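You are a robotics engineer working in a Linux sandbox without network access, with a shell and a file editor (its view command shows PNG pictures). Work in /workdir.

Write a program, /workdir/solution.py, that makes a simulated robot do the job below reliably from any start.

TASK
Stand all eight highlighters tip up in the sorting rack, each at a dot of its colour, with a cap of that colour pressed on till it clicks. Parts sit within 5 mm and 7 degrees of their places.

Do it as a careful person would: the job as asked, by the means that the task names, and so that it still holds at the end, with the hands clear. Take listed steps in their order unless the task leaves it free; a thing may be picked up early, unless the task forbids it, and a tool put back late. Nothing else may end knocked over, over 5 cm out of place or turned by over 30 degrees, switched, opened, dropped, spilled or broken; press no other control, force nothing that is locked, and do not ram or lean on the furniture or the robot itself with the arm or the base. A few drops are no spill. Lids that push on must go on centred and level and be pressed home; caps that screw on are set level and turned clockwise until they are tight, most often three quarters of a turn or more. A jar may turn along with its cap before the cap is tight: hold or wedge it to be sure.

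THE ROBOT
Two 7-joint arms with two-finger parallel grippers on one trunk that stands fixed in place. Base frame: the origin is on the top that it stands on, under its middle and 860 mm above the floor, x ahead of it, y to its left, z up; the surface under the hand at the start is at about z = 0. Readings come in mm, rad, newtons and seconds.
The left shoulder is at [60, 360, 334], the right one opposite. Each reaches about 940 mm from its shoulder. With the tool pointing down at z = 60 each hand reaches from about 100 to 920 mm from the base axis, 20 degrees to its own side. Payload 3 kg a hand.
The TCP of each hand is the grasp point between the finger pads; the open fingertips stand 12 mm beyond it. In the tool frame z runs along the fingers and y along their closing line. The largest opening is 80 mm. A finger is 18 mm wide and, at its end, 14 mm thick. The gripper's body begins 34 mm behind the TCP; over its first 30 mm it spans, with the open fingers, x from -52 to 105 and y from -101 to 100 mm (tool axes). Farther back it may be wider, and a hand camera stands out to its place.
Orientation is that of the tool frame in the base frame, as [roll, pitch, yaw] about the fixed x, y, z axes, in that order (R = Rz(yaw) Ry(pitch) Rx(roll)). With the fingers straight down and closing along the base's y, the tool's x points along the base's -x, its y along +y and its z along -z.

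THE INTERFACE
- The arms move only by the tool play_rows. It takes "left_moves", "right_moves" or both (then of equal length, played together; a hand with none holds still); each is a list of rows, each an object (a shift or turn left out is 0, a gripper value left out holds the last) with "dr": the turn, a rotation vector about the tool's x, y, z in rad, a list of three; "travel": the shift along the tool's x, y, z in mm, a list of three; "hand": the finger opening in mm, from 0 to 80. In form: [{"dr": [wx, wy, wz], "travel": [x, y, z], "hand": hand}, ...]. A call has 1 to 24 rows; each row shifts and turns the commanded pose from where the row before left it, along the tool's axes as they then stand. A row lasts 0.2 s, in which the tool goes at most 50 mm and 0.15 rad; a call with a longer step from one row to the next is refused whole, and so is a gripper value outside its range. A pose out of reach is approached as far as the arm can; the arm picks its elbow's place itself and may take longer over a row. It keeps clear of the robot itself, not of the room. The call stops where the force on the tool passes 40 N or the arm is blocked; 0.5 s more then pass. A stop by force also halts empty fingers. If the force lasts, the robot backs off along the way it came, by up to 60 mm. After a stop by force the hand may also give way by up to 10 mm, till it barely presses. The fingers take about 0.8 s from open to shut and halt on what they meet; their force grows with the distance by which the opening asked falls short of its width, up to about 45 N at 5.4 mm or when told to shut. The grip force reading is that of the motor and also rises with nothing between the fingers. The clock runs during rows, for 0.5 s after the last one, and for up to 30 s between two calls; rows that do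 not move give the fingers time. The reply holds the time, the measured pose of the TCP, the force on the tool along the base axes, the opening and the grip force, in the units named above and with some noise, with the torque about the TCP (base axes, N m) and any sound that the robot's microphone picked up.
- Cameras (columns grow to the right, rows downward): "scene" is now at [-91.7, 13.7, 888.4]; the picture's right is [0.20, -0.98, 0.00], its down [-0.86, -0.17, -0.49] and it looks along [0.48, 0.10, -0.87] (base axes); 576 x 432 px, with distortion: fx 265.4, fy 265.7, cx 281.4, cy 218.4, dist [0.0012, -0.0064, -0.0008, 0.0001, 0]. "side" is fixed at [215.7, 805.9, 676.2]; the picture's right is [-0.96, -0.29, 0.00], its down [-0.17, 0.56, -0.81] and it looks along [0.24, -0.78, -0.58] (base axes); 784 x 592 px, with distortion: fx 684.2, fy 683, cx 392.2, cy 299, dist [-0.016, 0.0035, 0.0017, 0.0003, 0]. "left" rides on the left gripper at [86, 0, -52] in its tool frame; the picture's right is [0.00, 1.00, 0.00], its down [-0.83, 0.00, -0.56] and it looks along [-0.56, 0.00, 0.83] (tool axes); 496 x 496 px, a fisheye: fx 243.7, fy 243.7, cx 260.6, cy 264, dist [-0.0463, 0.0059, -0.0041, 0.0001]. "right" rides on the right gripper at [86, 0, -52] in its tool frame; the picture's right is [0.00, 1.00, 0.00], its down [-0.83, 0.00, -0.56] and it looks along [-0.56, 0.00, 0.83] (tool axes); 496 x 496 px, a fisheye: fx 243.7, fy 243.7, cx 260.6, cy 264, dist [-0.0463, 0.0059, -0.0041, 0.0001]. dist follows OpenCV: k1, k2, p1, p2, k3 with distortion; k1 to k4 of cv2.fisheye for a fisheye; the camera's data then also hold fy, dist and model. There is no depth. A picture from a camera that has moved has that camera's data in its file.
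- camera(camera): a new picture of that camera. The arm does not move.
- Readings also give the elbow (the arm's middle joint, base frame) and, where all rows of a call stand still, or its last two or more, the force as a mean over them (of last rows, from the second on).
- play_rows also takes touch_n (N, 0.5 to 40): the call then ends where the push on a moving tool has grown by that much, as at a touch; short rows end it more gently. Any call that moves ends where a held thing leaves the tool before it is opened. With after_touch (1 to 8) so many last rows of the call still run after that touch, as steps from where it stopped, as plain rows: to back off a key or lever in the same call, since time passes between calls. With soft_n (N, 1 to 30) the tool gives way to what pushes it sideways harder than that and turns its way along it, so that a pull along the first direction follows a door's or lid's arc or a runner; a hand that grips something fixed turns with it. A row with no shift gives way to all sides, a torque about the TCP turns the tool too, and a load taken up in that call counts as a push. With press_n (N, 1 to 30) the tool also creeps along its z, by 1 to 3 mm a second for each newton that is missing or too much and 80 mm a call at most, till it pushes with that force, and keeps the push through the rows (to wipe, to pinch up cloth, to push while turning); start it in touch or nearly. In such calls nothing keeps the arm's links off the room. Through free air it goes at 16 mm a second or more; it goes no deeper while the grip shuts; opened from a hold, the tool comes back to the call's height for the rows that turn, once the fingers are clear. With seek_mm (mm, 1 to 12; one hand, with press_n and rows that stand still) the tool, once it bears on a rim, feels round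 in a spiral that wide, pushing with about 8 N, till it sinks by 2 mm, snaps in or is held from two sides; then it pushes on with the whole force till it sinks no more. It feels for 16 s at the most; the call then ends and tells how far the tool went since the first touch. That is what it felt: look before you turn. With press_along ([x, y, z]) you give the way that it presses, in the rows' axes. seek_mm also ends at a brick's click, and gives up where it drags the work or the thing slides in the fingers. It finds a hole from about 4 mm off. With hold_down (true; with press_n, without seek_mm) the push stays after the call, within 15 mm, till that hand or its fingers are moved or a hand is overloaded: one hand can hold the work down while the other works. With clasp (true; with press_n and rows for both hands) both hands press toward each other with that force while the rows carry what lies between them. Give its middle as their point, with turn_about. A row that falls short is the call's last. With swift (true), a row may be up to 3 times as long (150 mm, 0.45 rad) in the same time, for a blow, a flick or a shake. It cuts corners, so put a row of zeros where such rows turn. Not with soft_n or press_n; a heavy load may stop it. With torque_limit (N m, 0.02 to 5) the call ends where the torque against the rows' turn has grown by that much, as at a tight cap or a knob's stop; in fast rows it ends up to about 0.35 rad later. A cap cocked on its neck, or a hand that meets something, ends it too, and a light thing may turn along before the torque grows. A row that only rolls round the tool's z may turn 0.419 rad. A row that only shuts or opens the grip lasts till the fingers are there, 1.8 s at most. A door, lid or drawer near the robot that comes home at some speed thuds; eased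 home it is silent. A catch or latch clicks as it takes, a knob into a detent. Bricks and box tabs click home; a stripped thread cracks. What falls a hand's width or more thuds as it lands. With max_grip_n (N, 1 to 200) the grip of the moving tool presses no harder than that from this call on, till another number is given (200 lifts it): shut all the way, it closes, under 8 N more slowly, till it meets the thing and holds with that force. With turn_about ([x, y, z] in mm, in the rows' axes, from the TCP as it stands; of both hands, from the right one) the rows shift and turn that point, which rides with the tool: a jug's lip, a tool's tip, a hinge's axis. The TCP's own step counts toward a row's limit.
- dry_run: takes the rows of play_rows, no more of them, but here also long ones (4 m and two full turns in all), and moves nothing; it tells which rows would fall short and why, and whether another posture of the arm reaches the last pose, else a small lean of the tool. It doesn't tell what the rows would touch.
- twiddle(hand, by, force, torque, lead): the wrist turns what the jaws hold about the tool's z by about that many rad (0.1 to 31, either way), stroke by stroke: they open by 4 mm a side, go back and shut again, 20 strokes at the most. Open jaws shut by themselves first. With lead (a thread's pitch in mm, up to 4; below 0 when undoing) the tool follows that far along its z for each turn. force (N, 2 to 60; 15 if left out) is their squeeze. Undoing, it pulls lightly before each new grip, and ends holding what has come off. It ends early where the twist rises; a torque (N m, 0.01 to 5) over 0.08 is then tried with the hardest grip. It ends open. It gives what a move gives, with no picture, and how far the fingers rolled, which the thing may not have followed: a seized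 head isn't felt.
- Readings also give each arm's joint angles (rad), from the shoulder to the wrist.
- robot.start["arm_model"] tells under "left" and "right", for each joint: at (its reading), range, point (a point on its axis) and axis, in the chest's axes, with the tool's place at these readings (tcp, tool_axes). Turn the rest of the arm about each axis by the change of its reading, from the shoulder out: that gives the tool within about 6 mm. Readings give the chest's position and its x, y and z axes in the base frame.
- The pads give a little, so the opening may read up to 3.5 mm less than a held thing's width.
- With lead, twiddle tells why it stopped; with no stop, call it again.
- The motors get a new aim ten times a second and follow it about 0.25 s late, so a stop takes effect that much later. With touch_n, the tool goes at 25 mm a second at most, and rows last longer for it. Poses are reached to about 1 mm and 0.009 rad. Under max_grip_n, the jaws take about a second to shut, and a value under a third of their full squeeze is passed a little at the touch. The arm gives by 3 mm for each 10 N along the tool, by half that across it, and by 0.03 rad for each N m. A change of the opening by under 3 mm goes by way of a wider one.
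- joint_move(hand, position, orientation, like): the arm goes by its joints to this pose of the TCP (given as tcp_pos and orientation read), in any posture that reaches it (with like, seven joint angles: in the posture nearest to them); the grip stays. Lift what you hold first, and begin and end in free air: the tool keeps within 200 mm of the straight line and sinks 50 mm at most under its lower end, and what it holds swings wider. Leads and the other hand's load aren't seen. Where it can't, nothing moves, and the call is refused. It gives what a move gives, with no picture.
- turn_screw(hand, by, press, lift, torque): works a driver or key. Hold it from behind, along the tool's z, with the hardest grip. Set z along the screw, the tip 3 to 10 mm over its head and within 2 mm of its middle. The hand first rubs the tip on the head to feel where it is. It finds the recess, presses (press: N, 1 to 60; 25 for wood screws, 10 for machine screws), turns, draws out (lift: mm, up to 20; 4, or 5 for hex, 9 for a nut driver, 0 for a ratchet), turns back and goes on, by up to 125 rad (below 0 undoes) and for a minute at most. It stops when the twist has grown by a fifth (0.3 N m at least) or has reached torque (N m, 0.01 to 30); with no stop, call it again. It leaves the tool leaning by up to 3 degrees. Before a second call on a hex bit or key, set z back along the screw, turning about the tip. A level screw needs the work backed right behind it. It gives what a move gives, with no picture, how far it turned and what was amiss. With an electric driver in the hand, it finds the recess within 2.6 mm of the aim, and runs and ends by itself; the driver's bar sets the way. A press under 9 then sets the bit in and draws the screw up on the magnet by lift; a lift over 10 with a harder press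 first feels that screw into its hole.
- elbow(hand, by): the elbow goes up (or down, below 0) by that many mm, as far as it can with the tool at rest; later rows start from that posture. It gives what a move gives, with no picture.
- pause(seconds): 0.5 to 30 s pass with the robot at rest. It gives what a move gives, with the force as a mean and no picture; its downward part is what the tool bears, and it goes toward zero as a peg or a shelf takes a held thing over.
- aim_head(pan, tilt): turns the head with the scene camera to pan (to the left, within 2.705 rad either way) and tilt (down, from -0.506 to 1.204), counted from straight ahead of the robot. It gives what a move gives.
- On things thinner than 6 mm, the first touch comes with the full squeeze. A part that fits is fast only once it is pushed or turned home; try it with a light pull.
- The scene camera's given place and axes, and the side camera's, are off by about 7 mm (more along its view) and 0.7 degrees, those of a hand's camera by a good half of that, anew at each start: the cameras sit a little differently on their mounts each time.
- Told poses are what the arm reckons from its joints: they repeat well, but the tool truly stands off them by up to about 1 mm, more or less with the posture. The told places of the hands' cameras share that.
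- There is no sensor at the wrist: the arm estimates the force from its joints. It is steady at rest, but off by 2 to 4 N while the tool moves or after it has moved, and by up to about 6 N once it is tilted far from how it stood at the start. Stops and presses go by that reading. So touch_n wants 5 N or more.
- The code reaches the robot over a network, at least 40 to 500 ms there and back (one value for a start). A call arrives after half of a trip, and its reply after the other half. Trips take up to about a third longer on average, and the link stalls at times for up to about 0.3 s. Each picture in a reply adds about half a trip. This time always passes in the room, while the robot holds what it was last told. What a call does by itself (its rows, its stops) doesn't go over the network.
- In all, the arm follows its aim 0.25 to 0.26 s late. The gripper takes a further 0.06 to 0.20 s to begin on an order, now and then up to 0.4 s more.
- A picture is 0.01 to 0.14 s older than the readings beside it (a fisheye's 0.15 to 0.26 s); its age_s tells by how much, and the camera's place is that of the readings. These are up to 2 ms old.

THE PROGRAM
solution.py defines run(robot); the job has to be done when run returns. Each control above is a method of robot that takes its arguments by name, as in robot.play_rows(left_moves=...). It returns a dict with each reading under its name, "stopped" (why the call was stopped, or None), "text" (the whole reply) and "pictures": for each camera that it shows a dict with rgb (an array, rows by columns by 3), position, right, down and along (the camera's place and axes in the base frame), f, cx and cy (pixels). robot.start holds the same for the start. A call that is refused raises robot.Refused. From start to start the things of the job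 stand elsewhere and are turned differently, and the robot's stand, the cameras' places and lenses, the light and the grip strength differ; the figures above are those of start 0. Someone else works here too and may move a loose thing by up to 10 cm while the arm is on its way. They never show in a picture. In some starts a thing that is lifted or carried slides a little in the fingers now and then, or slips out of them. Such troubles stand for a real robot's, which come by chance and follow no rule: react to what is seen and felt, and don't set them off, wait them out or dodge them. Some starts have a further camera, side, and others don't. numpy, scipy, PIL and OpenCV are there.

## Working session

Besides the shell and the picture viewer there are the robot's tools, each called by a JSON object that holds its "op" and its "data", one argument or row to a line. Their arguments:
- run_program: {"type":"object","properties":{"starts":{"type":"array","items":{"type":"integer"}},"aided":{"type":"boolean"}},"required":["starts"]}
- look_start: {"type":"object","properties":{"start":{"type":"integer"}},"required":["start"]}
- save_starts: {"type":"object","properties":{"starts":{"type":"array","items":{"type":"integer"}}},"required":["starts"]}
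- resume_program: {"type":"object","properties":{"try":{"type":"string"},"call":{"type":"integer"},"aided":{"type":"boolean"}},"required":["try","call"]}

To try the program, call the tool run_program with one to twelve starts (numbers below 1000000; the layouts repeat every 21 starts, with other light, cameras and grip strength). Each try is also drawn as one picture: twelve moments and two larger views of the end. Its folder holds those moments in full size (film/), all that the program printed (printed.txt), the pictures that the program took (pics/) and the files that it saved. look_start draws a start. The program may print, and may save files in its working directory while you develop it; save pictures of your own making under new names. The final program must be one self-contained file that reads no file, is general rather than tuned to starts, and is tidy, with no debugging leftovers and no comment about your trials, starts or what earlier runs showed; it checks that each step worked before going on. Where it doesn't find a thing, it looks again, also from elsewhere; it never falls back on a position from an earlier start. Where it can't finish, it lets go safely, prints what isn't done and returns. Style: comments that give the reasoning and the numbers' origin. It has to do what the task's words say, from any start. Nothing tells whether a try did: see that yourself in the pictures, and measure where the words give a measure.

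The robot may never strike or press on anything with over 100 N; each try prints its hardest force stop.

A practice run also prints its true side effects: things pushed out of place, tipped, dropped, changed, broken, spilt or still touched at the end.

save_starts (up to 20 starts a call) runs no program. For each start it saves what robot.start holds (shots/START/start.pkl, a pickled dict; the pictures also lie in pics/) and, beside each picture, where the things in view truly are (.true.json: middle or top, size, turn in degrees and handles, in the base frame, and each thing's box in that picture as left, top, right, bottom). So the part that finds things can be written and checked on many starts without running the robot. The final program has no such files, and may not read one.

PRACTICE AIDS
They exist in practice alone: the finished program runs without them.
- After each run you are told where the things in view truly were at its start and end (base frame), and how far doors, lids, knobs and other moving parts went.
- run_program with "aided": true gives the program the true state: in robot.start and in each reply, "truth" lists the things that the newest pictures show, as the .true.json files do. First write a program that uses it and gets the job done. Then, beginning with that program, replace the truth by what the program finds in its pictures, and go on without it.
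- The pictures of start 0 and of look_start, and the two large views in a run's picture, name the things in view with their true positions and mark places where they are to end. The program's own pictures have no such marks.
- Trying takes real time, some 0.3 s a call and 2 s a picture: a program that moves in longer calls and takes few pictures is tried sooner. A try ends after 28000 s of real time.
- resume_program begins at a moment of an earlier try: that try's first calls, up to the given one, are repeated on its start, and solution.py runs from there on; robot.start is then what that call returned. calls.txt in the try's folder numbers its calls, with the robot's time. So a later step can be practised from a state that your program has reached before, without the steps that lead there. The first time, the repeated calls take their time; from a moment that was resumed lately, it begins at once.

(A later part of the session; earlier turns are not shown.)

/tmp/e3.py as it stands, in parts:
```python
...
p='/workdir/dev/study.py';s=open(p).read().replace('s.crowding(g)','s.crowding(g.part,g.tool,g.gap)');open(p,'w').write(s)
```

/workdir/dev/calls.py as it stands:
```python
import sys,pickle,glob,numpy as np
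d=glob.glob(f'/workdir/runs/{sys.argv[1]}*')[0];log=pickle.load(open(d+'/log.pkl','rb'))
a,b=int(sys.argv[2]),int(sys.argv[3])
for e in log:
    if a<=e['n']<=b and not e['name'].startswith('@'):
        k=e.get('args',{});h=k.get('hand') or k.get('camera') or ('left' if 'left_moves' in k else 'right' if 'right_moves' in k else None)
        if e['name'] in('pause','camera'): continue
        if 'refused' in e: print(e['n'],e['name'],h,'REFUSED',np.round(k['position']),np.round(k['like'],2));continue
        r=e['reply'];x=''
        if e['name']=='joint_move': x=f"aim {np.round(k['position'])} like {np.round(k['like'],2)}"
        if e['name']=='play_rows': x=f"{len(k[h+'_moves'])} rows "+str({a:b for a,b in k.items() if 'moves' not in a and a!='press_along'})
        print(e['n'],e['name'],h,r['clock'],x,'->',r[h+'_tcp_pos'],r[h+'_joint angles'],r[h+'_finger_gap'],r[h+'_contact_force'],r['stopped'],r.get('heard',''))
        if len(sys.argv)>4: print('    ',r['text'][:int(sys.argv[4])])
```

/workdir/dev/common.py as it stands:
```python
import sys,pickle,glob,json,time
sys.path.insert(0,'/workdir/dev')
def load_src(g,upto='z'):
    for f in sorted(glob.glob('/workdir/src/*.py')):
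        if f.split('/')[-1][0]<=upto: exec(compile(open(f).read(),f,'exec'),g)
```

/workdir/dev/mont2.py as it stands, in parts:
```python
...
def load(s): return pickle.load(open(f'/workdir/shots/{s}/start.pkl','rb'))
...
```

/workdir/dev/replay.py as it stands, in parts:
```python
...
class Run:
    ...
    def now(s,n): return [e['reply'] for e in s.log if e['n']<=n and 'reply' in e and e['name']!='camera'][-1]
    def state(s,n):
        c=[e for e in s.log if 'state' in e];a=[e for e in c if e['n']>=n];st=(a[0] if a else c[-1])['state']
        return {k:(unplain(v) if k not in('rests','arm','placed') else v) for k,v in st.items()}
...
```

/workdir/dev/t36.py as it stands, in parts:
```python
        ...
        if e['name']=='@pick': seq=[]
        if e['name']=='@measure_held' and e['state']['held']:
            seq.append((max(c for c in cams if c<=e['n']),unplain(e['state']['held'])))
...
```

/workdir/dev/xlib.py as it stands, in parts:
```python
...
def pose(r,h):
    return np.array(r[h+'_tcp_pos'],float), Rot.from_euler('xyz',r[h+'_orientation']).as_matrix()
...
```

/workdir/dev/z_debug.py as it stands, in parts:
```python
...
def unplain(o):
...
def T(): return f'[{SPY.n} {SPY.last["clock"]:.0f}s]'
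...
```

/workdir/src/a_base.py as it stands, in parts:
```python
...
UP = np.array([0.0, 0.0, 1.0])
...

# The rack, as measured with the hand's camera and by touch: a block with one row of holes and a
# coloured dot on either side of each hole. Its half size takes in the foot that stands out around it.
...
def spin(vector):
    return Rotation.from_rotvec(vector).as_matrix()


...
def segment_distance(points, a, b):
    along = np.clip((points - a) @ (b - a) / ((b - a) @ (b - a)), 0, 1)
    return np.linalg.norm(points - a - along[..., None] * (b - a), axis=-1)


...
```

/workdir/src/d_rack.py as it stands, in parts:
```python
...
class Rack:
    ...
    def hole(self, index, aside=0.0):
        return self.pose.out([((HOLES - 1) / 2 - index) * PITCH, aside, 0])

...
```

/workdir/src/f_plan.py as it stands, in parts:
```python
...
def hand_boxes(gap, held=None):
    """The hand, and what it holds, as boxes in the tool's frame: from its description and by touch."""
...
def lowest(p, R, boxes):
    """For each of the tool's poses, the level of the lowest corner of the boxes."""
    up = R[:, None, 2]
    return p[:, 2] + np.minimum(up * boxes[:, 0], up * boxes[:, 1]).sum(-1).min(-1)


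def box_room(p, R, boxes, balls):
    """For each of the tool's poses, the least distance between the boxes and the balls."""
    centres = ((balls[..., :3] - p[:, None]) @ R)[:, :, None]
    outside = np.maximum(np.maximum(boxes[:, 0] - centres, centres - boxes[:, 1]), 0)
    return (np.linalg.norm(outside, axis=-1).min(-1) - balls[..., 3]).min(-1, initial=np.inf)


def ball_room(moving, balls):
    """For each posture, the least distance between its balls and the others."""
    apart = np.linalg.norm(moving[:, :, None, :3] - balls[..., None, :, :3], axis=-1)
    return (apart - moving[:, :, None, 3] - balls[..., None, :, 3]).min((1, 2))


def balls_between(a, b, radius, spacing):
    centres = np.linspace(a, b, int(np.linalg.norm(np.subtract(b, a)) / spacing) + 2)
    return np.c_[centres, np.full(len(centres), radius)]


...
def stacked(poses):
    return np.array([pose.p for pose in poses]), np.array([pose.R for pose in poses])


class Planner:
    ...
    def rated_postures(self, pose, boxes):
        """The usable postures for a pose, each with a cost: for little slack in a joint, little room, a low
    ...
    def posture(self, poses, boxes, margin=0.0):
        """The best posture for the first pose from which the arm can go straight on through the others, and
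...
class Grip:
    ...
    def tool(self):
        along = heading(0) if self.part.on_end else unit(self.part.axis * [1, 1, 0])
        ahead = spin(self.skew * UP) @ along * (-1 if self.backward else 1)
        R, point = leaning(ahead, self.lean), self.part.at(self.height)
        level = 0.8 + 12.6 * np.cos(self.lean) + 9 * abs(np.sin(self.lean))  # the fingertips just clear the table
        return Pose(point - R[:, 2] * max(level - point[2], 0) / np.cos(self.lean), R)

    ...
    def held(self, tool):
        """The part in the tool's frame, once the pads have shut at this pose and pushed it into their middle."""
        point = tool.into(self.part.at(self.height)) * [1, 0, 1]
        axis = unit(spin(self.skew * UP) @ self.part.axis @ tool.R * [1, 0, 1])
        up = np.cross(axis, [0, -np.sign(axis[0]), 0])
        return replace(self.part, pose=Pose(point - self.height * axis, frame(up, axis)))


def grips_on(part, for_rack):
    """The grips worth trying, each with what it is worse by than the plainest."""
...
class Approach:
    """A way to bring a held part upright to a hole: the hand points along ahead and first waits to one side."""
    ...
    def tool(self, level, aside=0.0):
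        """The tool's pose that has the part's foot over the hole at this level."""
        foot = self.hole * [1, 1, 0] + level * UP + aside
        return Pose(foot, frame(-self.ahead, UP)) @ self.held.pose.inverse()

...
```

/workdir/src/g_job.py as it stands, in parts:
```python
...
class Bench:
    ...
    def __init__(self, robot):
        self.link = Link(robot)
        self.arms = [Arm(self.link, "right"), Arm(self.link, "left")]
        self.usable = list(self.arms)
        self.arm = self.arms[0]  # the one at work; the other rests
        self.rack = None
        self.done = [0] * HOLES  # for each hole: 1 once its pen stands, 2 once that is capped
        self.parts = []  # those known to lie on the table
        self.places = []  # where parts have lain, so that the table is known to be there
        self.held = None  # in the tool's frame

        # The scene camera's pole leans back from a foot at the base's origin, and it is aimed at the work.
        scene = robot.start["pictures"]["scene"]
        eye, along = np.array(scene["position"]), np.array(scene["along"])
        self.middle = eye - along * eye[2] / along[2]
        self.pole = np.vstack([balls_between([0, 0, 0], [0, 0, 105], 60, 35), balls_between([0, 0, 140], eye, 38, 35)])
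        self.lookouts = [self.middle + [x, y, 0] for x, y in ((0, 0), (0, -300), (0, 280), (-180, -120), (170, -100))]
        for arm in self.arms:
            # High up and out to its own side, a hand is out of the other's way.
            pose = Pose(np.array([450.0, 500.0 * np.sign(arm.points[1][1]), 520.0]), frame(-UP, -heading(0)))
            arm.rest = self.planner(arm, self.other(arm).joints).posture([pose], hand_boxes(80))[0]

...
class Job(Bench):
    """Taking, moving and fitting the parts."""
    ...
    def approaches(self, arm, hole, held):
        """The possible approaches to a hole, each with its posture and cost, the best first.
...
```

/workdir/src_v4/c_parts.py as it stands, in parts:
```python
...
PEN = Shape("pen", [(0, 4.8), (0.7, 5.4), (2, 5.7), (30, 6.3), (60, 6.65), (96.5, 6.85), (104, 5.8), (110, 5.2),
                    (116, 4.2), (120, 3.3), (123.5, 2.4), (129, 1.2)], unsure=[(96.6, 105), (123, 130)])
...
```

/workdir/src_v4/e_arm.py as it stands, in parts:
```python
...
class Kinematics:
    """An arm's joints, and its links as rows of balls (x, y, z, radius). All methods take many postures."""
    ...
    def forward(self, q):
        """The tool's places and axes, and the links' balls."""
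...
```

{"op": "run_program", "data": {
  "starts": [273014,210000],
  "aided": true
}}

```text
start 273014: the program ran to its end; ended at 724 s after 396 calls; force stops 0; side effects: none; picture: runs/026_start273014/film.png
truly, at the start (base frame, mm): highlighter middle [476.0, 97.0, 7.0], turned 178.0 degrees; highlighter middle [309.0, 200.0, 7.0], turned -2.0 degrees; highlighter middle [328.0, 109.0, 7.0], turned -179.0 degrees; highlighter middle [385.0, 329.0, 7.0], turned -174.0 degrees; highlighter middle [538.0, 289.0, 7.0], turned 90.0 degrees; highlighter middle [218.0, 271.0, 7.0], turned -5.0 degrees; highlighter middle [351.0, 50.0, 7.0], turned -81.0 degrees; highlighter middle [486.0, 222.0, 7.0], turned -172.0 degrees; highlighter cap middle [429.0, 179.0, 8.0], turned -179.0 degrees; highlighter cap middle [202.0, 34.0, 8.0], turned 1.0 degrees; highlighter cap middle [293.0, 368.0, 8.0], turned -86.0 degrees; highlighter cap middle [356.0, 235.0, 8.0], turned 9.0 degrees; highlighter cap middle [428.0, 268.0, 8.0], turned -177.0 degrees; highlighter cap middle [486.0, 357.0, 8.0], turned 178.0 degrees; highlighter cap middle [269.0, 311.0, 8.0], turned 12.0 degrees; highlighter cap middle [430.0, 345.0, 8.0], turned -169.0 degrees
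truly, at the end (base frame, mm): highlighter middle [480.0, -219.0, 72.0], turned -90.0 degrees; highlighter middle [480.0, -83.0, 72.0], turned 21.0 degrees; highlighter middle [480.0, 19.0, 72.0], turned -50.0 degrees; highlighter middle [481.0, -117.0, 72.0], turned -8.0 degrees; highlighter middle [481.0, -185.0, 72.0], turned -92.0 degrees; highlighter middle [481.0, -49.0, 72.0], turned 10.0 degrees; highlighter middle [481.0, -15.0, 72.0], turned 36.0 degrees; highlighter middle [480.0, -152.0, 72.0], turned -7.0 degrees; highlighter cap middle [478.0, -219.0, 128.0], turned -92.0 degrees; highlighter cap middle [478.0, -185.0, 128.0], turned -92.0 degrees; highlighter cap middle [478.0, 17.0, 128.0], turned -52.0 degrees; highlighter cap middle [479.0, -118.0, 128.0], turned -70.0 degrees; highlighter cap middle [478.0, -83.0, 128.0], turned -91.0 degrees; highlighter cap middle [479.0, -49.0, 128.0], turned -92.0 degrees; highlighter cap middle [479.0, -16.0, 128.0], turned -50.0 degrees; highlighter cap middle [478.0, -152.0, 128.0], turned -91.0 degrees
[7 10s] rack found
[22 36s] cal True right [84.0, 1.8, -57.4] [-0.0, -0.1, 0.1] rack [480.2, -99.9] -90.1
[38 63s] cal True left [79.5, -2.2, -43.7] [0.0, 0.2, -0.0] rack [480.2, -99.8] -90.0
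[38 63s] search ['rp', 'yp', 'gp', 'pp', 'rc', 'yc', 'gc', 'pc']
[47 75s] surveyed 16 parts
[47 75s] purple pen l [476, 97] h85 l0.17 g24
[67 110s] purple cap l [427, 179] h26 l0.17 g34
[86 149s] yellow pen l [539, 289] h85 l0.17 g24
[106 186s] yellow cap l [204, 33] h26 l0.3 g34
  REFUSED 118 joint_move it found no way there; nothing moved
[128 230s] red pen l [487, 222] h85 l0.17 g24
[148 267s] red cap l [427, 345] h26 l0.3 g34
[167 306s] green pen r [385, 329] h85 l0.08 g24
[189 349s] green cap r [358, 235] h26 l0.17 g34
   held d[0.3, -0.3, 0.1] a0.7 sh0.59 gap19.5 err[-1.4, 3.0, -0.8]
[210 386s] yellow pen r [309, 200] h85 l0.17 g24
[230 420s] yellow cap l [427, 268] h18 l0.17 g34
[250 460s] green pen r [218, 272] h95 l0.3 g24
[261 482s] lay down green pen
[268 496s] green pen r [379, 224] h85 l0.17 g24
[287 527s] green cap l [484, 357] h26 l0.17 g34
   held d[-0.2, 0.2, -0.1] a0.0 sh0.53 gap19.5 err[-1.3, 2.2, -0.4]
[307 566s] purple pen r [350, 50] h85 l0.17 g24
[328 603s] purple cap r [271, 311] h26 l0.17 g34
[349 639s] red pen r [328, 109] h85 l0.17 g24
[369 674s] red cap r [293, 366] h18 l0.08 g34
[394 717s] inspect [0, 1, 2, 3, 4, 5, 6, 7] [2, 2, 2, 2, 2, 2, 2, 2]
All eight highlighters stand capped in the rack.

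start 210000: the program ran to its end; ended at 706 s after 429 calls; force stops 0; side effects: none; picture: runs/026_start210000/film.png
truly, at the start (base frame, mm): highlighter middle [487.0, 38.0, 7.0], turned -175.0 degrees; highlighter middle [312.0, 146.0, 7.0], turned -2.0 degrees; highlighter middle [293.0, 36.0, 7.0], turned -174.0 degrees; highlighter middle [390.0, 210.0, 7.0], turned -176.0 degrees; highlighter middle [540.0, 240.0, 7.0], turned 90.0 degrees; highlighter middle [235.0, 185.0, 7.0], turned 1.0 degrees; highlighter middle [237.0, -102.0, 7.0], turned -90.0 degrees; highlighter middle [469.0, 170.0, 7.0], turned 180.0 degrees; highlighter cap middle [430.0, 114.0, 8.0], turned -172.0 degrees; highlighter cap middle [205.0, -20.0, 8.0], turned 1.0 degrees; highlighter cap middle [235.0, 292.0, 8.0], turned -81.0 degrees; highlighter cap middle [356.0, 117.0, 8.0], turned 7.0 degrees; highlighter cap middle [430.0, 220.0, 8.0], turned -177.0 degrees; highlighter cap middle [492.0, 301.0, 8.0], turned -176.0 degrees; highlighter cap middle [199.0, 169.0, 8.0], turned 3.0 degrees; highlighter cap middle [430.0, 300.0, 8.0], turned -177.0 degrees
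truly, at the end (base frame, mm): highlighter middle [480.0, -270.0, 72.0], turned -89.0 degrees; highlighter middle [480.0, -132.0, 72.0], turned -11.0 degrees; highlighter middle [480.0, -30.0, 72.0], turned -103.0 degrees; highlighter middle [481.0, -99.0, 72.0], turned -18.0 degrees; highlighter middle [481.0, -235.0, 72.0], turned -90.0 degrees; highlighter middle [480.0, -168.0, 72.0], turned -2.0 degrees; highlighter middle [481.0, -65.0, 72.0], turned -9.0 degrees; highlighter middle [480.0, -200.0, 72.0], turned -5.0 degrees; highlighter cap middle [478.0, -270.0, 128.0], turned -90.0 degrees; highlighter cap middle [478.0, -235.0, 128.0], turned -91.0 degrees; highlighter cap middle [480.0, -32.0, 128.0], turned -9.0 degrees; highlighter cap middle [478.0, -168.0, 128.0], turned -94.0 degrees; highlighter cap middle [478.0, -133.0, 128.0], turned -70.0 degrees; highlighter cap middle [478.0, -99.0, 128.0], turned -92.0 degrees; highlighter cap middle [478.0, -66.0, 128.0], turned -71.0 degrees; highlighter cap middle [478.0, -200.0, 128.0], turned -91.0 degrees
[10 11s] rack found
[25 35s] cal True right [89.9, 2.5, -52.3] [-0.8, 0.6, 0.3] rack [480.0, -150.0] 90.1
[41 60s] cal True left [88.8, -0.3, -49.9] [-0.3, -0.1, -0.1] rack [480.0, -149.8] 89.9
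[41 60s] search ['rp', 'yp', 'gp', 'pp', 'rc', 'yc', 'gc', 'pc']
[50 71s] surveyed 16 parts
[50 71s] purple pen l [487, 38] h85 l0.17 g24
[70 102s] purple cap l [428, 114] h26 l0.17 g34
[90 138s] yellow pen l [542, 241] h85 l0.17 g24
[109 171s] yellow cap l [207, -20] h26 l0.17 g34
  REFUSED 121 joint_move it found no way there; nothing moved
[131 212s] red pen l [469, 170] h85 l0.17 g24
   foot [0.9, -0.7, 42.2] F [0.9, 3.3, -1.8]  stopped in row 11 (left hand): the force on the tool changed
   foot [0.9, -1.5, 42.6] F [-0.9, 4.0, -1.7]  stopped in row 8 (left hand): the force on the tool changed 
[155 251s] red cap l [427, 300] h26 l0.3 g34
[174 286s] green pen r [236, 184] h85 l0.17 g19
[196 322s] green cap r [358, 117] h26 l0.17 g34
   held d[-0.1, -0.1, 0.0] a0.3 sh0.58 gap19.4 err[-2.1, 2.8, -1.1]
[217 355s] yellow pen r [312, 146] h85 l0.17 g24
[237 386s] yellow cap r [428, 220] h26 l0.17 g29
[258 422s] green pen r [390, 210] h85 l0.17 g24
[279 457s] green cap l [490, 301] h26 l0.17 g34
   held d[-0.2, 0.1, -0.2] a0.1 sh0.54 gap19.4 err[-1.5, 2.3, -0.4]
[300 495s] purple pen l [236, -102] h85 l0.17 g24
   foot [1.2, -1.1, 41.6] F [-0.2, 4.0, -3.5]  stopped in row 11 (left hand): the force on the tool changed
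[323 530s] purple cap r [201, 168] h26 l0.17 g34
[345 566s] red pen r [292, 36] h85 l0.08 g24
Hole 8: the red pen cannot be brought to the hole as it sits in the fingers
[355 580s] recover
Hole 8: the red pen cannot be brought to the hole as it sits in the fingers
[356 582s] recover
[356 582s] lay down red pen
[366 599s] red pen r [362, 168] h85 l0.17 g24
[385 628s] red cap r [235, 289] h24 l0.3 g34 B
[396 644s] lay down red cap
[404 659s] red cap r [360, 144] h26 l0.17 g34
[427 700s] inspect [0, 1, 2, 3, 4, 5, 6, 7] [2, 2, 2, 2, 2, 2, 2, 2]
All eight highlighters stand capped in the rack.
```

```bash
cd /workdir && python dev/calls.py 026_start273014 106 124 | cut -c1-260; echo; python dev/calls.py 026_start210000 110 126 | cut -c1-260; cat > dev/t54.py <<'E'
from replay import *
R=Run('026_start210000')
e=[e for e in R.log if e['name']=='@place' and e['n']>=350][0];st=R.state(e['n']);print(e['n'],st['held'].pose.p,st['held'].axis)
pk=[x for x in R.log if x['name']=='@measure_held' and 345<x['n']<356][0];h0=unplain(pk['state']['held']);print('as gripped',h0.pose.p,h0.axis)
class M:
    class Refused(Exception): pass
m=M();m.start=dict(R.log[0]['reply'],**R.now(e['n']));m.start['pictures']=R.log[0]['reply']['pics']
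j=Job(m)
for k in('rack','parts','places','done','held'): setattr(j,k,st[k])
for a,r in zip(j.arms,st['rests']): a.rest=r
arm=j.arms[0]
g=[g for g,w in grips_on([p for p in R.state(345)['parts'] if p.kind==(PEN,'red')][0],True) if g.lean==0.08][0]
for name,held in(('planned',g.held(g.tool)),('gripped',h0),('measured',st['held'])):
    print(name,held.pose.p,held.axis,[(w.side,w.seat,round(c,2)) for w,q,c in j.approaches(arm,7,held)])
    planner,boxes=j.planner(arm,standing=j.standing-{7}),hand_boxes(24)
    for slant, side in ((0, 1), (0, -1), (0.35, -1), (-0.35, 1), (0.7, -1), (-0.7, 1)):
        o=[]
        for seat in(8,13,18):
            way=Approach(held,j.rack.hole(7),spin(slant*UP)@j.rack.along,side,seat)
            o.append((round(box_room(*stacked([way.tool(seat-3)]),boxes,planner.things)[0],1),[len(planner.rated_postures(p,boxes)[0]) for p in(way.wait,way.tool(way.entry),way.tool(seat))],round(planner.posture([way.wait,way.tool(way.entry),way.tool(seat)],boxes)[1],2)))
        print('  ',slant,side,str(o).replace('np.float64',''))
E
python dev/t54.py
```

```text
107 play_rows left 189.8 2 rows {} -> [389.9, -51.1, 153.1] [0.405, 0.337, 0.209, 2.496, 2.108, 1.203, 0.239] 33.4 [-0.2, -0.7, 1.6] None 
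108 joint_move left 192.9 aim [168.  16. 163.] like [-0.14  0.17  1.01  2.58  0.79  1.19 -1.39] -> [167.6, 16.2, 163.6] [-0.105, 0.162, 0.983, 2.574, 0.798, 1.199, -1.391] 33.4 [-0.2, -1.5, -0.3] None 
109 joint_move left 196.1 aim [204.  28. 116.] like [-0.31  0.35  1.44  2.63 -0.64  0.87 -3.07] -> [203.1, 28.2, 115.6] [-0.316, 0.38, 1.445, 2.625, -0.674, 0.888, -3.049] 33.4 [1.1, 0.3, -2.5] None 
112 play_rows left 199.4 4 rows {} -> [204.4, 30.0, 40.1] [0.063, 0.55, 0.99, 2.571, -0.942, 0.794, -2.866] 33.4 [0.8, 1.1, 0.2] None 
113 play_rows left 201.9 9 rows {'touch_n': 7} -> [203.1, 28.6, 16.1] [0.138, 0.62, 0.897, 2.538, -1.021, 0.778, -2.803] 33.4 [1.1, -0.1, -0.8] None 
114 play_rows left 203.3 2 rows {} -> [203.2, 28.6, 16.2] [0.136, 0.62, 0.897, 2.539, -1.023, 0.777, -2.803] 19.7 [1.4, -0.4, -1.1] None 
115 play_rows left 205.2 6 rows {} -> [204.1, 28.8, 146.2] [-0.541, 0.361, 1.693, 2.625, -0.592, 0.955, -3.096] 19.7 [0.7, -0.3, -1.5] None 
118 joint_move left REFUSED [388. -52. 189.] [0.56 0.16 0.13 2.52 2.08 0.99 0.39]
119 joint_move left 211.3 aim [179.   4. 175.] like [-0.3   0.07  1.22  2.57  0.81  1.15 -1.34] -> [178.7, 4.0, 174.8] [-0.339, 0.093, 1.255, 2.569, 0.792, 1.147, -1.326] 19.7 [-1.4, -0.3, 0.5] None 
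120 joint_move left 215.3 aim [388. -52. 189.] like [0.56 0.16 0.13 2.52 2.08 0.99 0.39] -> [387.7, -52.6, 188.3] [0.511, 0.161, 0.176, 2.519, 2.077, 0.983, 0.389] 19.7 [-0.8, -0.3, 2.3] None 
123 play_rows left 219.4 7 rows {} -> [478.5, -176.8, 181.2] [0.616, 0.503, 0.171, 2.007, 2.042, 0.831, 0.522] 19.7 [-2.3, -0.1, 2.0] None 
124 play_rows left 224.4 24 rows {'touch_n': 7} -> [478.3, -177.5, 133.4] [0.613, 0.611, 0.169, 1.967, 2.063, 0.857, 0.44] 19.5 [-1.5, -0.8, 2.5] stopped in row 21 (left hand): the force on the tool changed by as much as was asked; the commanded pose now lies 

110 play_rows left 174.4 2 rows {} -> [569.4, -100.0, 154.5] [0.466, 0.644, 0.066, 1.915, 1.911, 1.124, 0.534] 34.3 [0.4, 3.2, -2.0] None 
111 joint_move left 177.7 aim [305. -76. 169.] like [ 0.29  0.31  0.55  2.25  0.76  1.03 -1.29] -> [304.5, -76.2, 169.4] [0.304, 0.304, 0.539, 2.246, 0.764, 1.028, -1.297] 34.3 [-3.2, 2.1, -2.9] None 
112 joint_move left 181.0 aim [207. -23. 115.] like [ 0.02  0.25  1.14  2.57 -0.49  0.69 -3.17] -> [206.4, -22.5, 114.5] [0.009, 0.257, 1.155, 2.571, -0.497, 0.682, -3.164] 34.3 [-1.4, 1.2, 0.1] None 
115 play_rows left 183.4 3 rows {} -> [207.6, -23.8, 39.9] [0.295, 0.501, 0.803, 2.498, -0.848, 0.616, -2.909] 34.3 [-2.2, -0.2, 1.7] None 
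116 play_rows left 185.9 10 rows {'touch_n': 7} -> [206.5, -23.1, 15.0] [0.351, 0.574, 0.726, 2.471, -0.932, 0.588, -2.855] 34.3 [-2.4, -0.7, 0.7] None 
117 play_rows left 187.3 2 rows {} -> [206.5, -23.1, 15.0] [0.351, 0.574, 0.724, 2.471, -0.932, 0.586, -2.855] 19.4 [-2.2, -0.9, 0.7] None 
118 play_rows left 189.1 6 rows {} -> [207.0, -22.7, 145.2] [-0.258, 0.133, 1.456, 2.576, -0.295, 0.733, -3.307] 19.4 [-3.1, 1.6, -0.8] None 
121 joint_move left REFUSED [ 388. -102.  187.] [0.43 0.29 0.31 2.42 2.18 1.06 0.3 ]
122 joint_move left 194.8 aim [208. -54. 203.] like [-0.46  0.08  1.41  2.5   0.94  1.03 -1.43] -> [208.4, -54.1, 203.0] [-0.431, 0.077, 1.388, 2.499, 0.949, 1.033, -1.445] 19.4 [-2.5, 2.1, -2.9] None 
123 joint_move left 199.3 aim [ 388. -102.  187.] like [0.43 0.29 0.31 2.42 2.18 1.06 0.3 ] -> [387.7, -101.9, 186.2] [0.414, 0.297, 0.325, 2.419, 2.169, 1.065, 0.291] 19.4 [-0.3, 2.5, -2.6] None 
126 play_rows left 202.7 7 rows {} -> [478.2, -228.1, 178.4] [0.531, 0.641, 0.323, 1.869, 2.101, 0.845, 0.429] 19.4 [0.5, 3.7, -2.5] None 
355 [-84.57   0.    14.76] [ 1.   -0.   -0.08]
as gripped [-84.57   0.    14.76] [ 1.   -0.   -0.08]
planned [-84.65   0.    14.97] [ 1.    0.   -0.09] [(-1, 8.0, np.float64(2.26)), (-1, 8.0, np.float64(2.29))]
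   0 1 [((16.7), [0, 28, 21], inf), ((16.4), [0, 28, 22], inf), ((16.5), [0, 28, 25], inf)]
   0 -1 [((16.7), [0, 28, 21], inf), ((16.4), [0, 28, 22], inf), ((16.5), [0, 28, 25], inf)]
   0.35 -1 [((12.2), [13, 17, 13], (2.12)), ((11.9), [13, 17, 13], (1.98)), ((12.0), [13, 17, 13], (1.84))]
   -0.35 1 [((12.2), [0, 30, 13], inf), ((11.9), [0, 30, 14], inf), ((12.0), [0, 30, 17], inf)]
   0.7 -1 [((6.3), [13, 13, 15], (1.91)), ((6.0), [13, 13, 11], (1.78)), ((6.1), [13, 13, 11], (1.64))]
   -0.7 1 [((6.3), [0, 0, 0], inf), ((6.0), [0, 0, 0], inf), ((6.1), [0, 0, 0], inf)]
gripped [-84.57   0.    14.76] [ 1.   -0.   -0.08] [(-1, 8.0, np.float64(2.29)), (-1, 8.0, np.float64(2.32))]
   0 1 [((17.0), [0, 28, 21], inf), ((16.7), [0, 28, 23], inf), ((16.8), [0, 28, 25], inf)]
   0 -1 [((17.0), [0, 28, 21], inf), ((16.7), [0, 28, 23], inf), ((16.8), [0, 28, 25], inf)]
   0.35 -1 [((12.6), [13, 17, 13], (2.15)), ((12.2), [13, 17, 13], (2.01)), ((12.3), [13, 17, 13], (1.87))]
   -0.35 1 [((12.6), [0, 32, 11], inf), ((12.2), [0, 32, 13], inf), ((12.3), [0, 32, 16], inf)]
   0.7 -1 [((6.6), [13, 13, 14], (1.94)), ((6.3), [13, 13, 11], (1.8)), ((6.4), [13, 13, 11], (1.67))]
   -0.7 1 [((6.6), [0, 0, 0], inf), ((6.3), [0, 0, 0], inf), ((6.4), [0, 0, 0], inf)]
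measured [-84.57   0.    14.76] [ 1.   -0.   -0.08] [(-1, 8.0, np.float64(2.29)), (-1, 8.0, np.float64(2.32))]
   0 1 [((17.0), [0, 28, 21], inf), ((16.7), [0, 28, 23], inf), ((16.8), [0, 28, 25], inf)]
   0 -1 [((17.0), [0, 28, 21], inf), ((16.7), [0, 28, 23], inf), ((16.8), [0, 28, 25], inf)]
   0.35 -1 [((12.6), [13, 17, 13], (2.15)), ((12.2), [13, 17, 13], (2.01)), ((12.3), [13, 17, 13], (1.87))]
   -0.35 1 [((12.6), [0, 32, 11], inf), ((12.2), [0, 32, 13], inf), ((12.3), [0, 32, 16], inf)]
   0.7 -1 [((6.6), [13, 13, 14], (1.94)), ((6.3), [13, 13, 11], (1.8)), ((6.4), [13, 13, 11], (1.67))]
   -0.7 1 [((6.6), [0, 0, 0], inf), ((6.3), [0, 0, 0], inf), ((6.4), [0, 0, 0], inf)]
```

```bash
cd /workdir && sed -n 115,122p runs/026_start273014/calls.txt; sed -i "s/st=R.state(e\['n'\]);print/st={k:(unplain(v) if k not in('rests','arm') else v) for k,v in e['state'].items()};print/" dev/t54.py && python dev/t54.py | tail -7; python dev/calls.py 026_start210000 345 358 | cut -c1-220
```

```text
115 205.2 s play_rows
116 206.4 s pause
117 206.7 s camera
118 211.3 s joint_move
119 215.3 s joint_move
120 216.6 s pause
121 216.8 s camera
122 219.4 s play_rows
measured [-86.29  -0.29  14.09] [ 1.    0.   -0.06] []
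   0 1 [((18.8), [0, 28, 0], inf), ((18.4), [0, 28, 18], inf), ((18.6), [0, 28, 20], inf)]
   0 -1 [((18.8), [0, 28, 0], inf), ((18.4), [0, 28, 18], inf), ((18.6), [0, 28, 20], inf)]
   0.35 -1 [((14.5), [16, 15, 0], inf), ((14.1), [16, 15, 13], (2.1)), ((14.3), [16, 15, 13], (1.96))]
   -0.35 1 [((14.5), [0, 24, 0], inf), ((14.1), [0, 24, 0], inf), ((14.3), [0, 24, 0], inf)]
   0.7 -1 [((8.5), [13, 14, 0], inf), ((8.1), [13, 14, 11], (1.88)), ((8.4), [13, 14, 11], (1.75))]
   -0.7 1 [((8.5), [0, 0, 0], inf), ((8.1), [0, 0, 0], inf), ((8.4), [0, 0, 0], inf)]
346 play_rows right 567.8 2 rows {} -> [347.5, 27.2, 186.3] [1.14, 0.693, 0.129, 1.71, -0.778, 2.023, -0.408] 23.5 [-3.7, 2.2, -0.3] None 
347 joint_move right 570.9 aim [272.  34. 114.] like [ 0.55  0.15  0.49  2.59 -0.36  0.39  1.26] -> [271.3, 33.6, 114.3] [0.585, 0.145, 0.463, 2.597, -0.353, 0.384, 1.251] 23.5 [0.2, -0.3, -2.1] None 
350 play_rows right 573.4 4 rows {} -> [271.5, 34.1, 39.1] [0.742, 0.384, 0.241, 2.525, -0.688, 0.241, 1.525] 23.5 [1.0, -0.3, -0.5] None 
351 play_rows right 576.0 10 rows {'touch_n': 7} -> [271.4, 34.6, 14.4] [0.796, 0.463, 0.175, 2.491, -0.745, 0.197, 1.576] 23.5 [0.1, -0.5, 0.2] None 
352 play_rows right 577.2 2 rows {} -> [271.4, 34.6, 14.4] [0.798, 0.463, 0.175, 2.491, -0.745, 0.197, 1.578] 12.2 [0.3, -0.8, 0.6] None 
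353 play_rows right 578.9 6 rows {} -> [270.6, 33.9, 144.4] [0.548, 0.049, 0.529, 2.602, -0.192, 0.464, 1.138] 12.2 [-0.5, -0.1, -0.8] None 
356 play_rows right 581.8 4 rows {} -> [270.3, 34.1, 189.8] [0.562, -0.087, 0.538, 2.59, -0.03, 0.588, 1.016] 12.2 [0.5, -0.2, -1.5] None 
357 joint_move right 587.7 aim [382. 165.  96.] like [ 0.79  0.56  0.23  1.94 -0.12  0.69 -2.06] -> [382.3, 164.7, 96.0] [0.756, 0.567, 0.265, 1.939, -0.157, 0.686, -2.032] 12.2 [0.7, -0.6, -0.2] None 
358 play_rows right 588.9 3 rows {} -> [382.2, 165.2, 41.5] [0.761, 0.684, 0.251, 1.913, -0.188, 0.599, -2.026] 12.2 [0.6, -1.3, 0.8] None 
```

```bash
cd /workdir && cat > dev/t55.py <<'E'
from replay import *
import os
acc,ref=[],[]
for d in sorted(glob.glob('/workdir/runs/0*')):
    name=os.path.basename(d)
    if int(name[:3])<17 or not os.path.exists(d+'/log.pkl'): continue
    L=pickle.load(open(d+'/log.pkl','rb'));now=L[0]['reply'];K={h:Kinematics(now,h) for h in('left','right')}
    for e in L:
        if e['name']=='joint_move':
            h=e['args']['hand'];a=np.array(now[h+'_joint angles']);b=np.array(e['args']['like'])
            p,Rm,balls=K[h].forward(np.linspace(a,b,40));row=(name,e['n'],h,a,b,segment_distance(p,p[0],p[-1]+1e-6).max(),min(p[0,2],p[-1,2])-p[:,2].min(),Rotation.from_matrix(Rm[0].T@Rm[-1]).magnitude())
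            if 'refused' in e: ref.append(row+(e['refused'],))
            else: acc.append(row+(np.abs(np.array(e['reply'][h+'_joint angles'])-b).max(),e['reply']['clock']-now['clock']))
        if 'reply' in e and e['name']!='camera': now=e['reply']
print(len(acc),len(ref))
for r in ref: print(r[0],r[1],r[2][0],'a',r[3],'d',r[4]-r[3],'off %.0f sink %.0f turn %.2f'%r[5:8],r[8][:25])
D=np.array([np.abs(r[4]-r[3]) for r in acc]);print('accepted max',D.max(0),'n >3:',(D.max(1)>3).sum(),'>2.5:',(D.max(1)>2.5).sum())
print('posture differs',np.percentile([r[8] for r in acc],[50,90,99,100]))
E
python dev/t55.py | cut -c1-200
```

```text
4029 44
017_start27 440 l a [-1.01 -0.55  1.41  2.73  1.11  0.79 -2.1 ] d [ 0.26  1.13 -0.6  -0.39  0.19  0.26  2.54] off 56 sink 0 turn 3.13 it found no way there; no
017_start32 378 l a [-0.29  0.36  1.59  2.62 -0.42  0.72 -2.27] d [ 0.08  0.02 -1.15 -0.28  2.11  0.43  2.71] off 29 sink 12 turn 1.69 it found no way there; no
017_start43 325 l a [-1.21  0.65  1.45  2.6  -0.86  1.11  1.23] d [-0.25  0.31  0.13  0.27 -0.6  -0.14  0.17] off 12 sink 9 turn 0.49 it found no way there; no
017_start43 328 l a [-1.37  0.46  1.45  2.71 -0.93  1.13  0.85] d [-0.09  0.49  0.14  0.16 -0.53 -0.16  0.55] off 16 sink 8 turn 0.60 it found no way there; no
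017_start73 392 l a [-1.05 -0.47  1.4   2.71  1.14  0.84 -2.28] d [ 0.2   1.05 -0.44 -0.34  0.09  0.05  2.82] off 43 sink 0 turn 3.06 it found no way there; no
017_start73 427 l a [-0.7  -0.29  0.68  2.36 -0.36  1.61 -2.24] d [-0.72  1.14  1.02  0.54 -0.91 -0.54 -1.02] off 124 sink 31 turn 2.44 it found no way there; no
017_start73 430 l a [-0.7  -0.28  0.67  2.35 -0.36  1.61 -2.24] d [-0.73  1.13  1.02  0.54 -0.91 -0.54 -1.02] off 124 sink 31 turn 2.44 it found no way there; no
018_start1051 161 l a [-1.29 -0.53  1.45  2.71  0.97  0.75 -2.24] d [ 1.59  0.77 -1.22 -0.13  1.07  0.54  2.49] off 47 sink 0 turn 3.13 it found no way there; no
018_start2111 342 l a [-0.28  0.4   1.57  2.61 -0.48  0.74 -2.23] d [ 0.43 -0.07 -1.49 -0.27  2.24  0.52  2.67] off 45 sink 30 turn 1.70 it found no way there; no
019_start21003 125 l a [-0.22 -0.15  0.54  2.8   0.82  0.5  -1.95] d [ 0.86  0.38 -0.41 -0.38  1.34  0.46  2.34] off 11 sink 0 turn 3.11 it found no way there; no
019_start31504 124 l a [ 0.42  0.3   0.88  2.32 -0.4   0.83 -3.18] d [ 0.16  0.05 -0.63 -0.02  2.65  0.19  3.48] off 30 sink 10 turn 1.58 it found no way there; no
019_start31504 351 l a [-0.71  0.81  1.85  2.72 -1.07  0.99  1.64] d [-0.12 -1.27 -0.03  0.01  2.09 -0.53 -1.58] off 52 sink 2 turn 0.35 it found no way there; no
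019_start31504 353 l a [-0.99  0.41  2.03  2.7  -0.25  0.91  1.04] d [ 0.15 -0.86 -0.21  0.03  1.27 -0.44 -0.99] off 43 sink 5 turn 0.44 it found no way there; no
019_start31504 354 l a [-0.99  0.41  2.03  2.7  -0.25  0.91  1.04] d [ 0.52 -0.54 -1.19 -0.38  0.17  0.44 -0.75] off 63 sink 26 turn 0.27 it found no way there; no
019_start31504 355 l a [-0.99  0.41  2.03  2.7  -0.25  0.91  1.04] d [ 0.56 -0.67 -1.57 -0.6   0.16  0.6  -1.04] off 118 sink 19 turn 0.27 it found no way there; no
019_start31504 356 l a [-0.99  0.41  2.03  2.7  -0.25  0.91  1.04] d [ 0.44 -0.66 -1.15 -0.47  0.24  0.59 -0.84] off 78 sink 19 turn 0.27 it found no way there; no
019_start31504 357 l a [-0.99  0.41  2.03  2.7  -0.25  0.91  1.04] d [ 0.67 -0.66 -1.68 -0.75  0.13  0.75 -1.04] off 132 sink 12 turn 0.27 it found no way there; no
019_start42007 123 l a [-0.04  0.17  1.23  2.52 -0.32  0.75 -3.24] d [ 0.57  0.11 -1.01 -0.09  2.52  0.34  3.54] off 36 sink 9 turn 1.59 it found no way there; no
019_start63009 114 l a [-0.38  0.23  1.57  2.6  -0.44  0.76 -3.21] d [ 0.9   0.06 -1.35 -0.18  2.63  0.33  3.51] off 43 sink 11 turn 1.59 it found no way there; no
019_start73512 124 l a [-0.04  0.14  1.33  2.56 -0.27  0.73 -3.15] d [ 0.47  0.18 -0.87 -0.16  2.61  0.26  3.35] off 54 sink 2 turn 1.59 it found no way there; no
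019_start84013 148 l a [-0.96 -0.43  1.39  2.73  1.03  0.68 -1.95] d [ 1.53  0.65 -1.35 -0.05  1.11  0.6   2.15] off 41 sink 0 turn 3.09 it found no way there; no
019_start84013 315 l a [-1.2  -0.55  1.38  2.75  1.05  0.83 -2.39] d [ 0.92  0.93 -0.89 -0.41  0.54  0.36  2.83] off 52 sink 0 turn 3.07 it found no way there; no
020_start14 483 l a [-1.67  0.67  1.64  2.76 -0.91  0.66 -0.78] d [ 0.76 -0.76 -0.63 -0.28  1.62  0.97  0.65] off 92 sink 37 turn 1.93 it found no way there; no
020_start15 136 l a [-0.16  0.1   1.35  2.57 -0.24  0.72 -3.33] d [ 0.69  0.19 -1.14 -0.15  2.43  0.37  3.63] off 42 sink 4 turn 1.58 it found no way there; no
020_start16 130 l a [-0.1   0.17  1.29  2.53 -0.33  0.75 -3.24] d [ 0.58  0.12 -1.03 -0.12  2.52  0.32  3.53] off 37 sink 8 turn 1.57 it found no way there; no
020_start16 274 l a [-0.98 -0.41  1.42  2.71  1.    0.68 -1.99] d [ 1.39  0.88 -1.48 -0.61  0.8   0.58  2.53] off 90 sink 0 turn 3.13 it found no way there; no
020_start18 376 l a [-0.16  0.02  1.37  2.59 -0.1   0.71 -3.33] d [ 0.17  0.49 -1.   -0.5   1.77  0.39  3.87] off 53 sink 0 turn 1.57 it found no way there; no
023_start108 147 l a [ 0.   -0.14  0.31  2.81  0.77  0.48 -1.92] d [ 0.62  0.37 -0.15 -0.4   1.38  0.43  2.31] off 14 sink 1 turn 3.11 it found no way there; no
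023_start111 490 l a [-0.96 -0.44  1.36  2.75  1.01  0.7  -2.05] d [ 0.89  0.85 -1.25 -0.41  0.51  0.67  2.44] off 77 sink 0 turn 3.14 it found no way there; no
023_start111 534 l a [-1.39  0.68  1.75  2.78 -0.65  0.93 -2.11] d [ 0.3  -0.04 -0.54 -0.36  1.77 -0.16  2.74] off 42 sink 0 turn 2.11 it found no way there; no
023_start116 412 r a [ 0.02  0.04  0.99  2.57 -0.11  0.72 -3.25] d [ 0.89  0.28 -0.64 -0.19 -1.02  0.97  2.87] off 53 sink 14 turn 2.33 it found no way there; no
023_start116 516 r a [ 0.45  0.1   0.59  2.48 -0.1   0.74 -3.12] d [ 0.43  0.42 -0.07 -0.26 -0.98  1.1   2.84] off 58 sink 29 turn 2.28 it found no way there; no
023_start118 162 l a [-0.98 -0.44  1.41  2.72  1.03  0.69 -1.95] d [ 1.46  0.66 -1.28 -0.05  1.1   0.55  2.15] off 41 sink 0 turn 3.09 it found no way there; no
023_start118 519 l a [-1.47  0.83  1.74  2.8  -0.8   1.05 -2.09] d [ 0.98 -0.22 -1.06 -0.76  1.76  0.18  2.82] off 34 sink 7 turn 2.31 it found no way there; no
023_start121 124 l a [-0.17  0.26  1.35  2.52 -0.45  0.78 -3.16] d [ 0.64  0.03 -1.08 -0.1   2.63  0.28  3.45] off 36 sink 13 turn 1.58 it found no way there; no
023_start121 280 l a [-0.98 -0.41  1.42  2.71  1.    0.69 -1.98] d [ 1.36  0.89 -1.44 -0.6   0.79  0.55  2.52] off 92 sink 0 turn 3.12 it found no way there; no
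024_start132 465 l a [-0.95 -0.43  1.35  2.75  1.01  0.7  -2.04] d [ 0.2   1.   -0.54 -0.4   0.31  0.35  2.48] off 44 sink 0 turn 3.14 it found no way there; no
024_start132 513 l a [-1.48  0.81  1.74  2.8  -0.79  1.04 -2.08] d [ 0.71 -0.44 -0.87 -0.4   2.14 -0.02  2.62] off 49 sink 7 turn 2.10 it found no way there; no
024_start136 199 l a [-1.21 -0.76  1.35  2.82  1.19  1.02 -2.55] d [ 1.68  1.16 -1.39 -0.58  0.69  0.21  3.04] off 122 sink 0 turn 3.07 it found no way there; no
024_start136 451 l a [-1.06 -0.49  1.4   2.71  1.17  0.87 -2.31] d [ 0.47  0.93 -0.72 -0.35  0.18  0.18  2.8 ] off 60 sink 0 turn 3.06 it found no way there; no
024_start139 158 l a [-0.96 -0.43  1.39  2.73  1.02  0.68 -1.95] d [ 1.47  0.65 -1.29 -0.05  1.11  0.56  2.15] off 40 sink 0 turn 3.09 it found no way there; no
024_start139 500 l a [-1.48  0.81  1.74  2.8  -0.8   1.03 -2.08] d [ 0.41 -0.17 -0.55 -0.39  1.93 -0.23  2.71] off 51 sink 0 turn 2.11 it found no way there; no
026_start210000 121 l a [-0.26  0.13  1.45  2.58 -0.3   0.73 -3.31] d [ 0.69  0.16 -1.15 -0.16  2.47  0.33  3.6 ] off 42 sink 4 turn 1.58 it found no way there; no
026_start273014 118 l a [-0.54  0.36  1.69  2.62 -0.59  0.95 -3.1 ] d [ 1.1  -0.2  -1.57 -0.11  2.67  0.04  3.49] off 49 sink 25 turn 1.57 it found no way there; no
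accepted max [2.69 1.54 2.54 1.7  2.76 2.01 4.28] n >3: 99 >2.5: 186
posture differs [0.02 0.06 0.2  0.89]
```

```bash
cd /workdir && cat > dev/t56.py <<'E'
from replay import *
import os
rows=[];B=hand_boxes(30)
for d in sorted(glob.glob('/workdir/runs/0*')):
    name=os.path.basename(d)
    if int(name[:3])<17 or not os.path.exists(d+'/log.pkl'): continue
    L=pickle.load(open(d+'/log.pkl','rb'));now=L[0]['reply'];K={h:Kinematics(now,h) for h in('left','right')}
    eye=np.array(now['pics']['scene']['position']);pole=np.vstack([balls_between([0,0,0],[0,0,105],60,35),balls_between([0,0,140],eye,38,35)])
    for e in L:
        if e['name']=='joint_move':
            h=e['args']['hand'];o='left' if h=='right' else 'right';a=np.array(now[h+'_joint angles']);b=np.array(e['args']['like']);k=K[h]
            q=np.linspace(a,b,30);p,Rm,balls=k.forward(q)
            dev=(Rotation.from_matrix(Rm).inv()*Rotation.from_matrix(Rm[0])).magnitude()+(Rotation.from_matrix(Rm).inv()*Rotation.from_matrix(Rm[-1])).magnitude()-Rotation.from_matrix(Rm[0].T@Rm[-1]).magnitude()
            f=dict(hand_pole=box_room(p,Rm,B,pole).min(),link_pole=ball_room(balls,pole).min(),hand_foot=box_room(p,Rm,B,k.foot).min(),hand_sh=box_room(p,Rm,B,balls[:,:4]).min(),hand_up=box_room(p,Rm,B,balls[:,4:8]).min(),hand_fore=box_room(p,Rm,B,balls[:,10:15]).min(),
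               wr_foot=ball_room(balls[:,-8:],k.foot).min(),wr_sh=ball_room(balls[:,-8:],balls[:,:6]).min(),low=lowest(p,Rm,B).min()-min(lowest(p,Rm,B)[[0,-1]]),wrlow=(balls[...,2]-balls[...,3]).min(),q4=-q[:,3].max(),dev=-dev.max(),tilt=-Rm[:,2,2].max(),tiltx=-(Rm[:,2,2].max()-Rm[[0,-1],2,2].max()))
            rows.append(('refused' in e,f,name,e['n']))
        if 'reply' in e and e['name']!='camera': now=e['reply']
pickle.dump(rows,open('dev/t56.pkl','wb'))
y=np.array([r[0] for r in rows])
for k in rows[0][1]:
    x=np.array([r[1][k] for r in rows]);print(k.ljust(10),'refused',np.percentile(x[y],[0,25,50,75,100]),'accepted',np.percentile(x[~y],[0,.3,1,3,10,50]))
E
python dev/t56.py
```

```text
hand_pole  refused [ 35.6   77.44 182.42 273.19 376.66] accepted [ 12.14  25.89  44.08  69.25 118.25 240.45]
link_pole  refused [ 21.41  89.84 130.29 168.2  262.85] accepted [ 10.04  20.13  31.6   48.2   67.98 169.3 ]
hand_foot  refused [126.77 199.03 205.52 228.66 313.1 ] accepted [120.18 149.98 169.29 201.14 240.41 335.34]
hand_sh    refused [111.69 150.55 164.75 195.26 292.61] accepted [ 92.88 121.59 150.48 175.33 217.5  305.82]
hand_up    refused [210.7  249.99 262.18 280.24 341.3 ] accepted [193.67 210.99 233.46 252.46 272.02 311.48]
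hand_fore  refused [ 82.26 110.55 116.92 120.03 128.07] accepted [ -6.15  47.74  51.99  62.39  75.22 103.42]
wr_foot    refused [152.25 175.78 202.55 223.58 277.59] accepted [121.59 136.81 152.16 173.92 215.08 340.77]
wr_sh      refused [ 27.02  60.36 106.39 141.77 184.18] accepted [ 20.93  48.48  59.65  93.69 130.94 222.61]
low        refused [-78.7  -48.42 -24.24   0.     0.  ] accepted [-80.82 -66.37 -53.53 -44.85 -23.12   0.  ]
wrlow      refused [123.13 144.15 158.73 174.38 182.  ] accepted [ 93.3  111.18 112.88 124.35 126.9  181.9 ]
q4         refused [-2.9  -2.76 -2.71 -2.61 -2.32] accepted [-2.92 -2.81 -2.8  -2.75 -2.64 -2.26]
dev        refused [-4.18 -3.37 -0.28 -0.14 -0.  ] accepted [-4.41 -3.39 -2.84 -0.82 -0.2  -0.01]
tilt       refused [0.07 0.16 0.17 0.35 0.95] accepted [-0.44  0.04  0.06  0.08  0.16  0.82]
tiltx      refused [-0.12 -0.   -0.    0.    0.  ] accepted [-0.2  -0.14 -0.13 -0.05 -0.01  0.  ]
```

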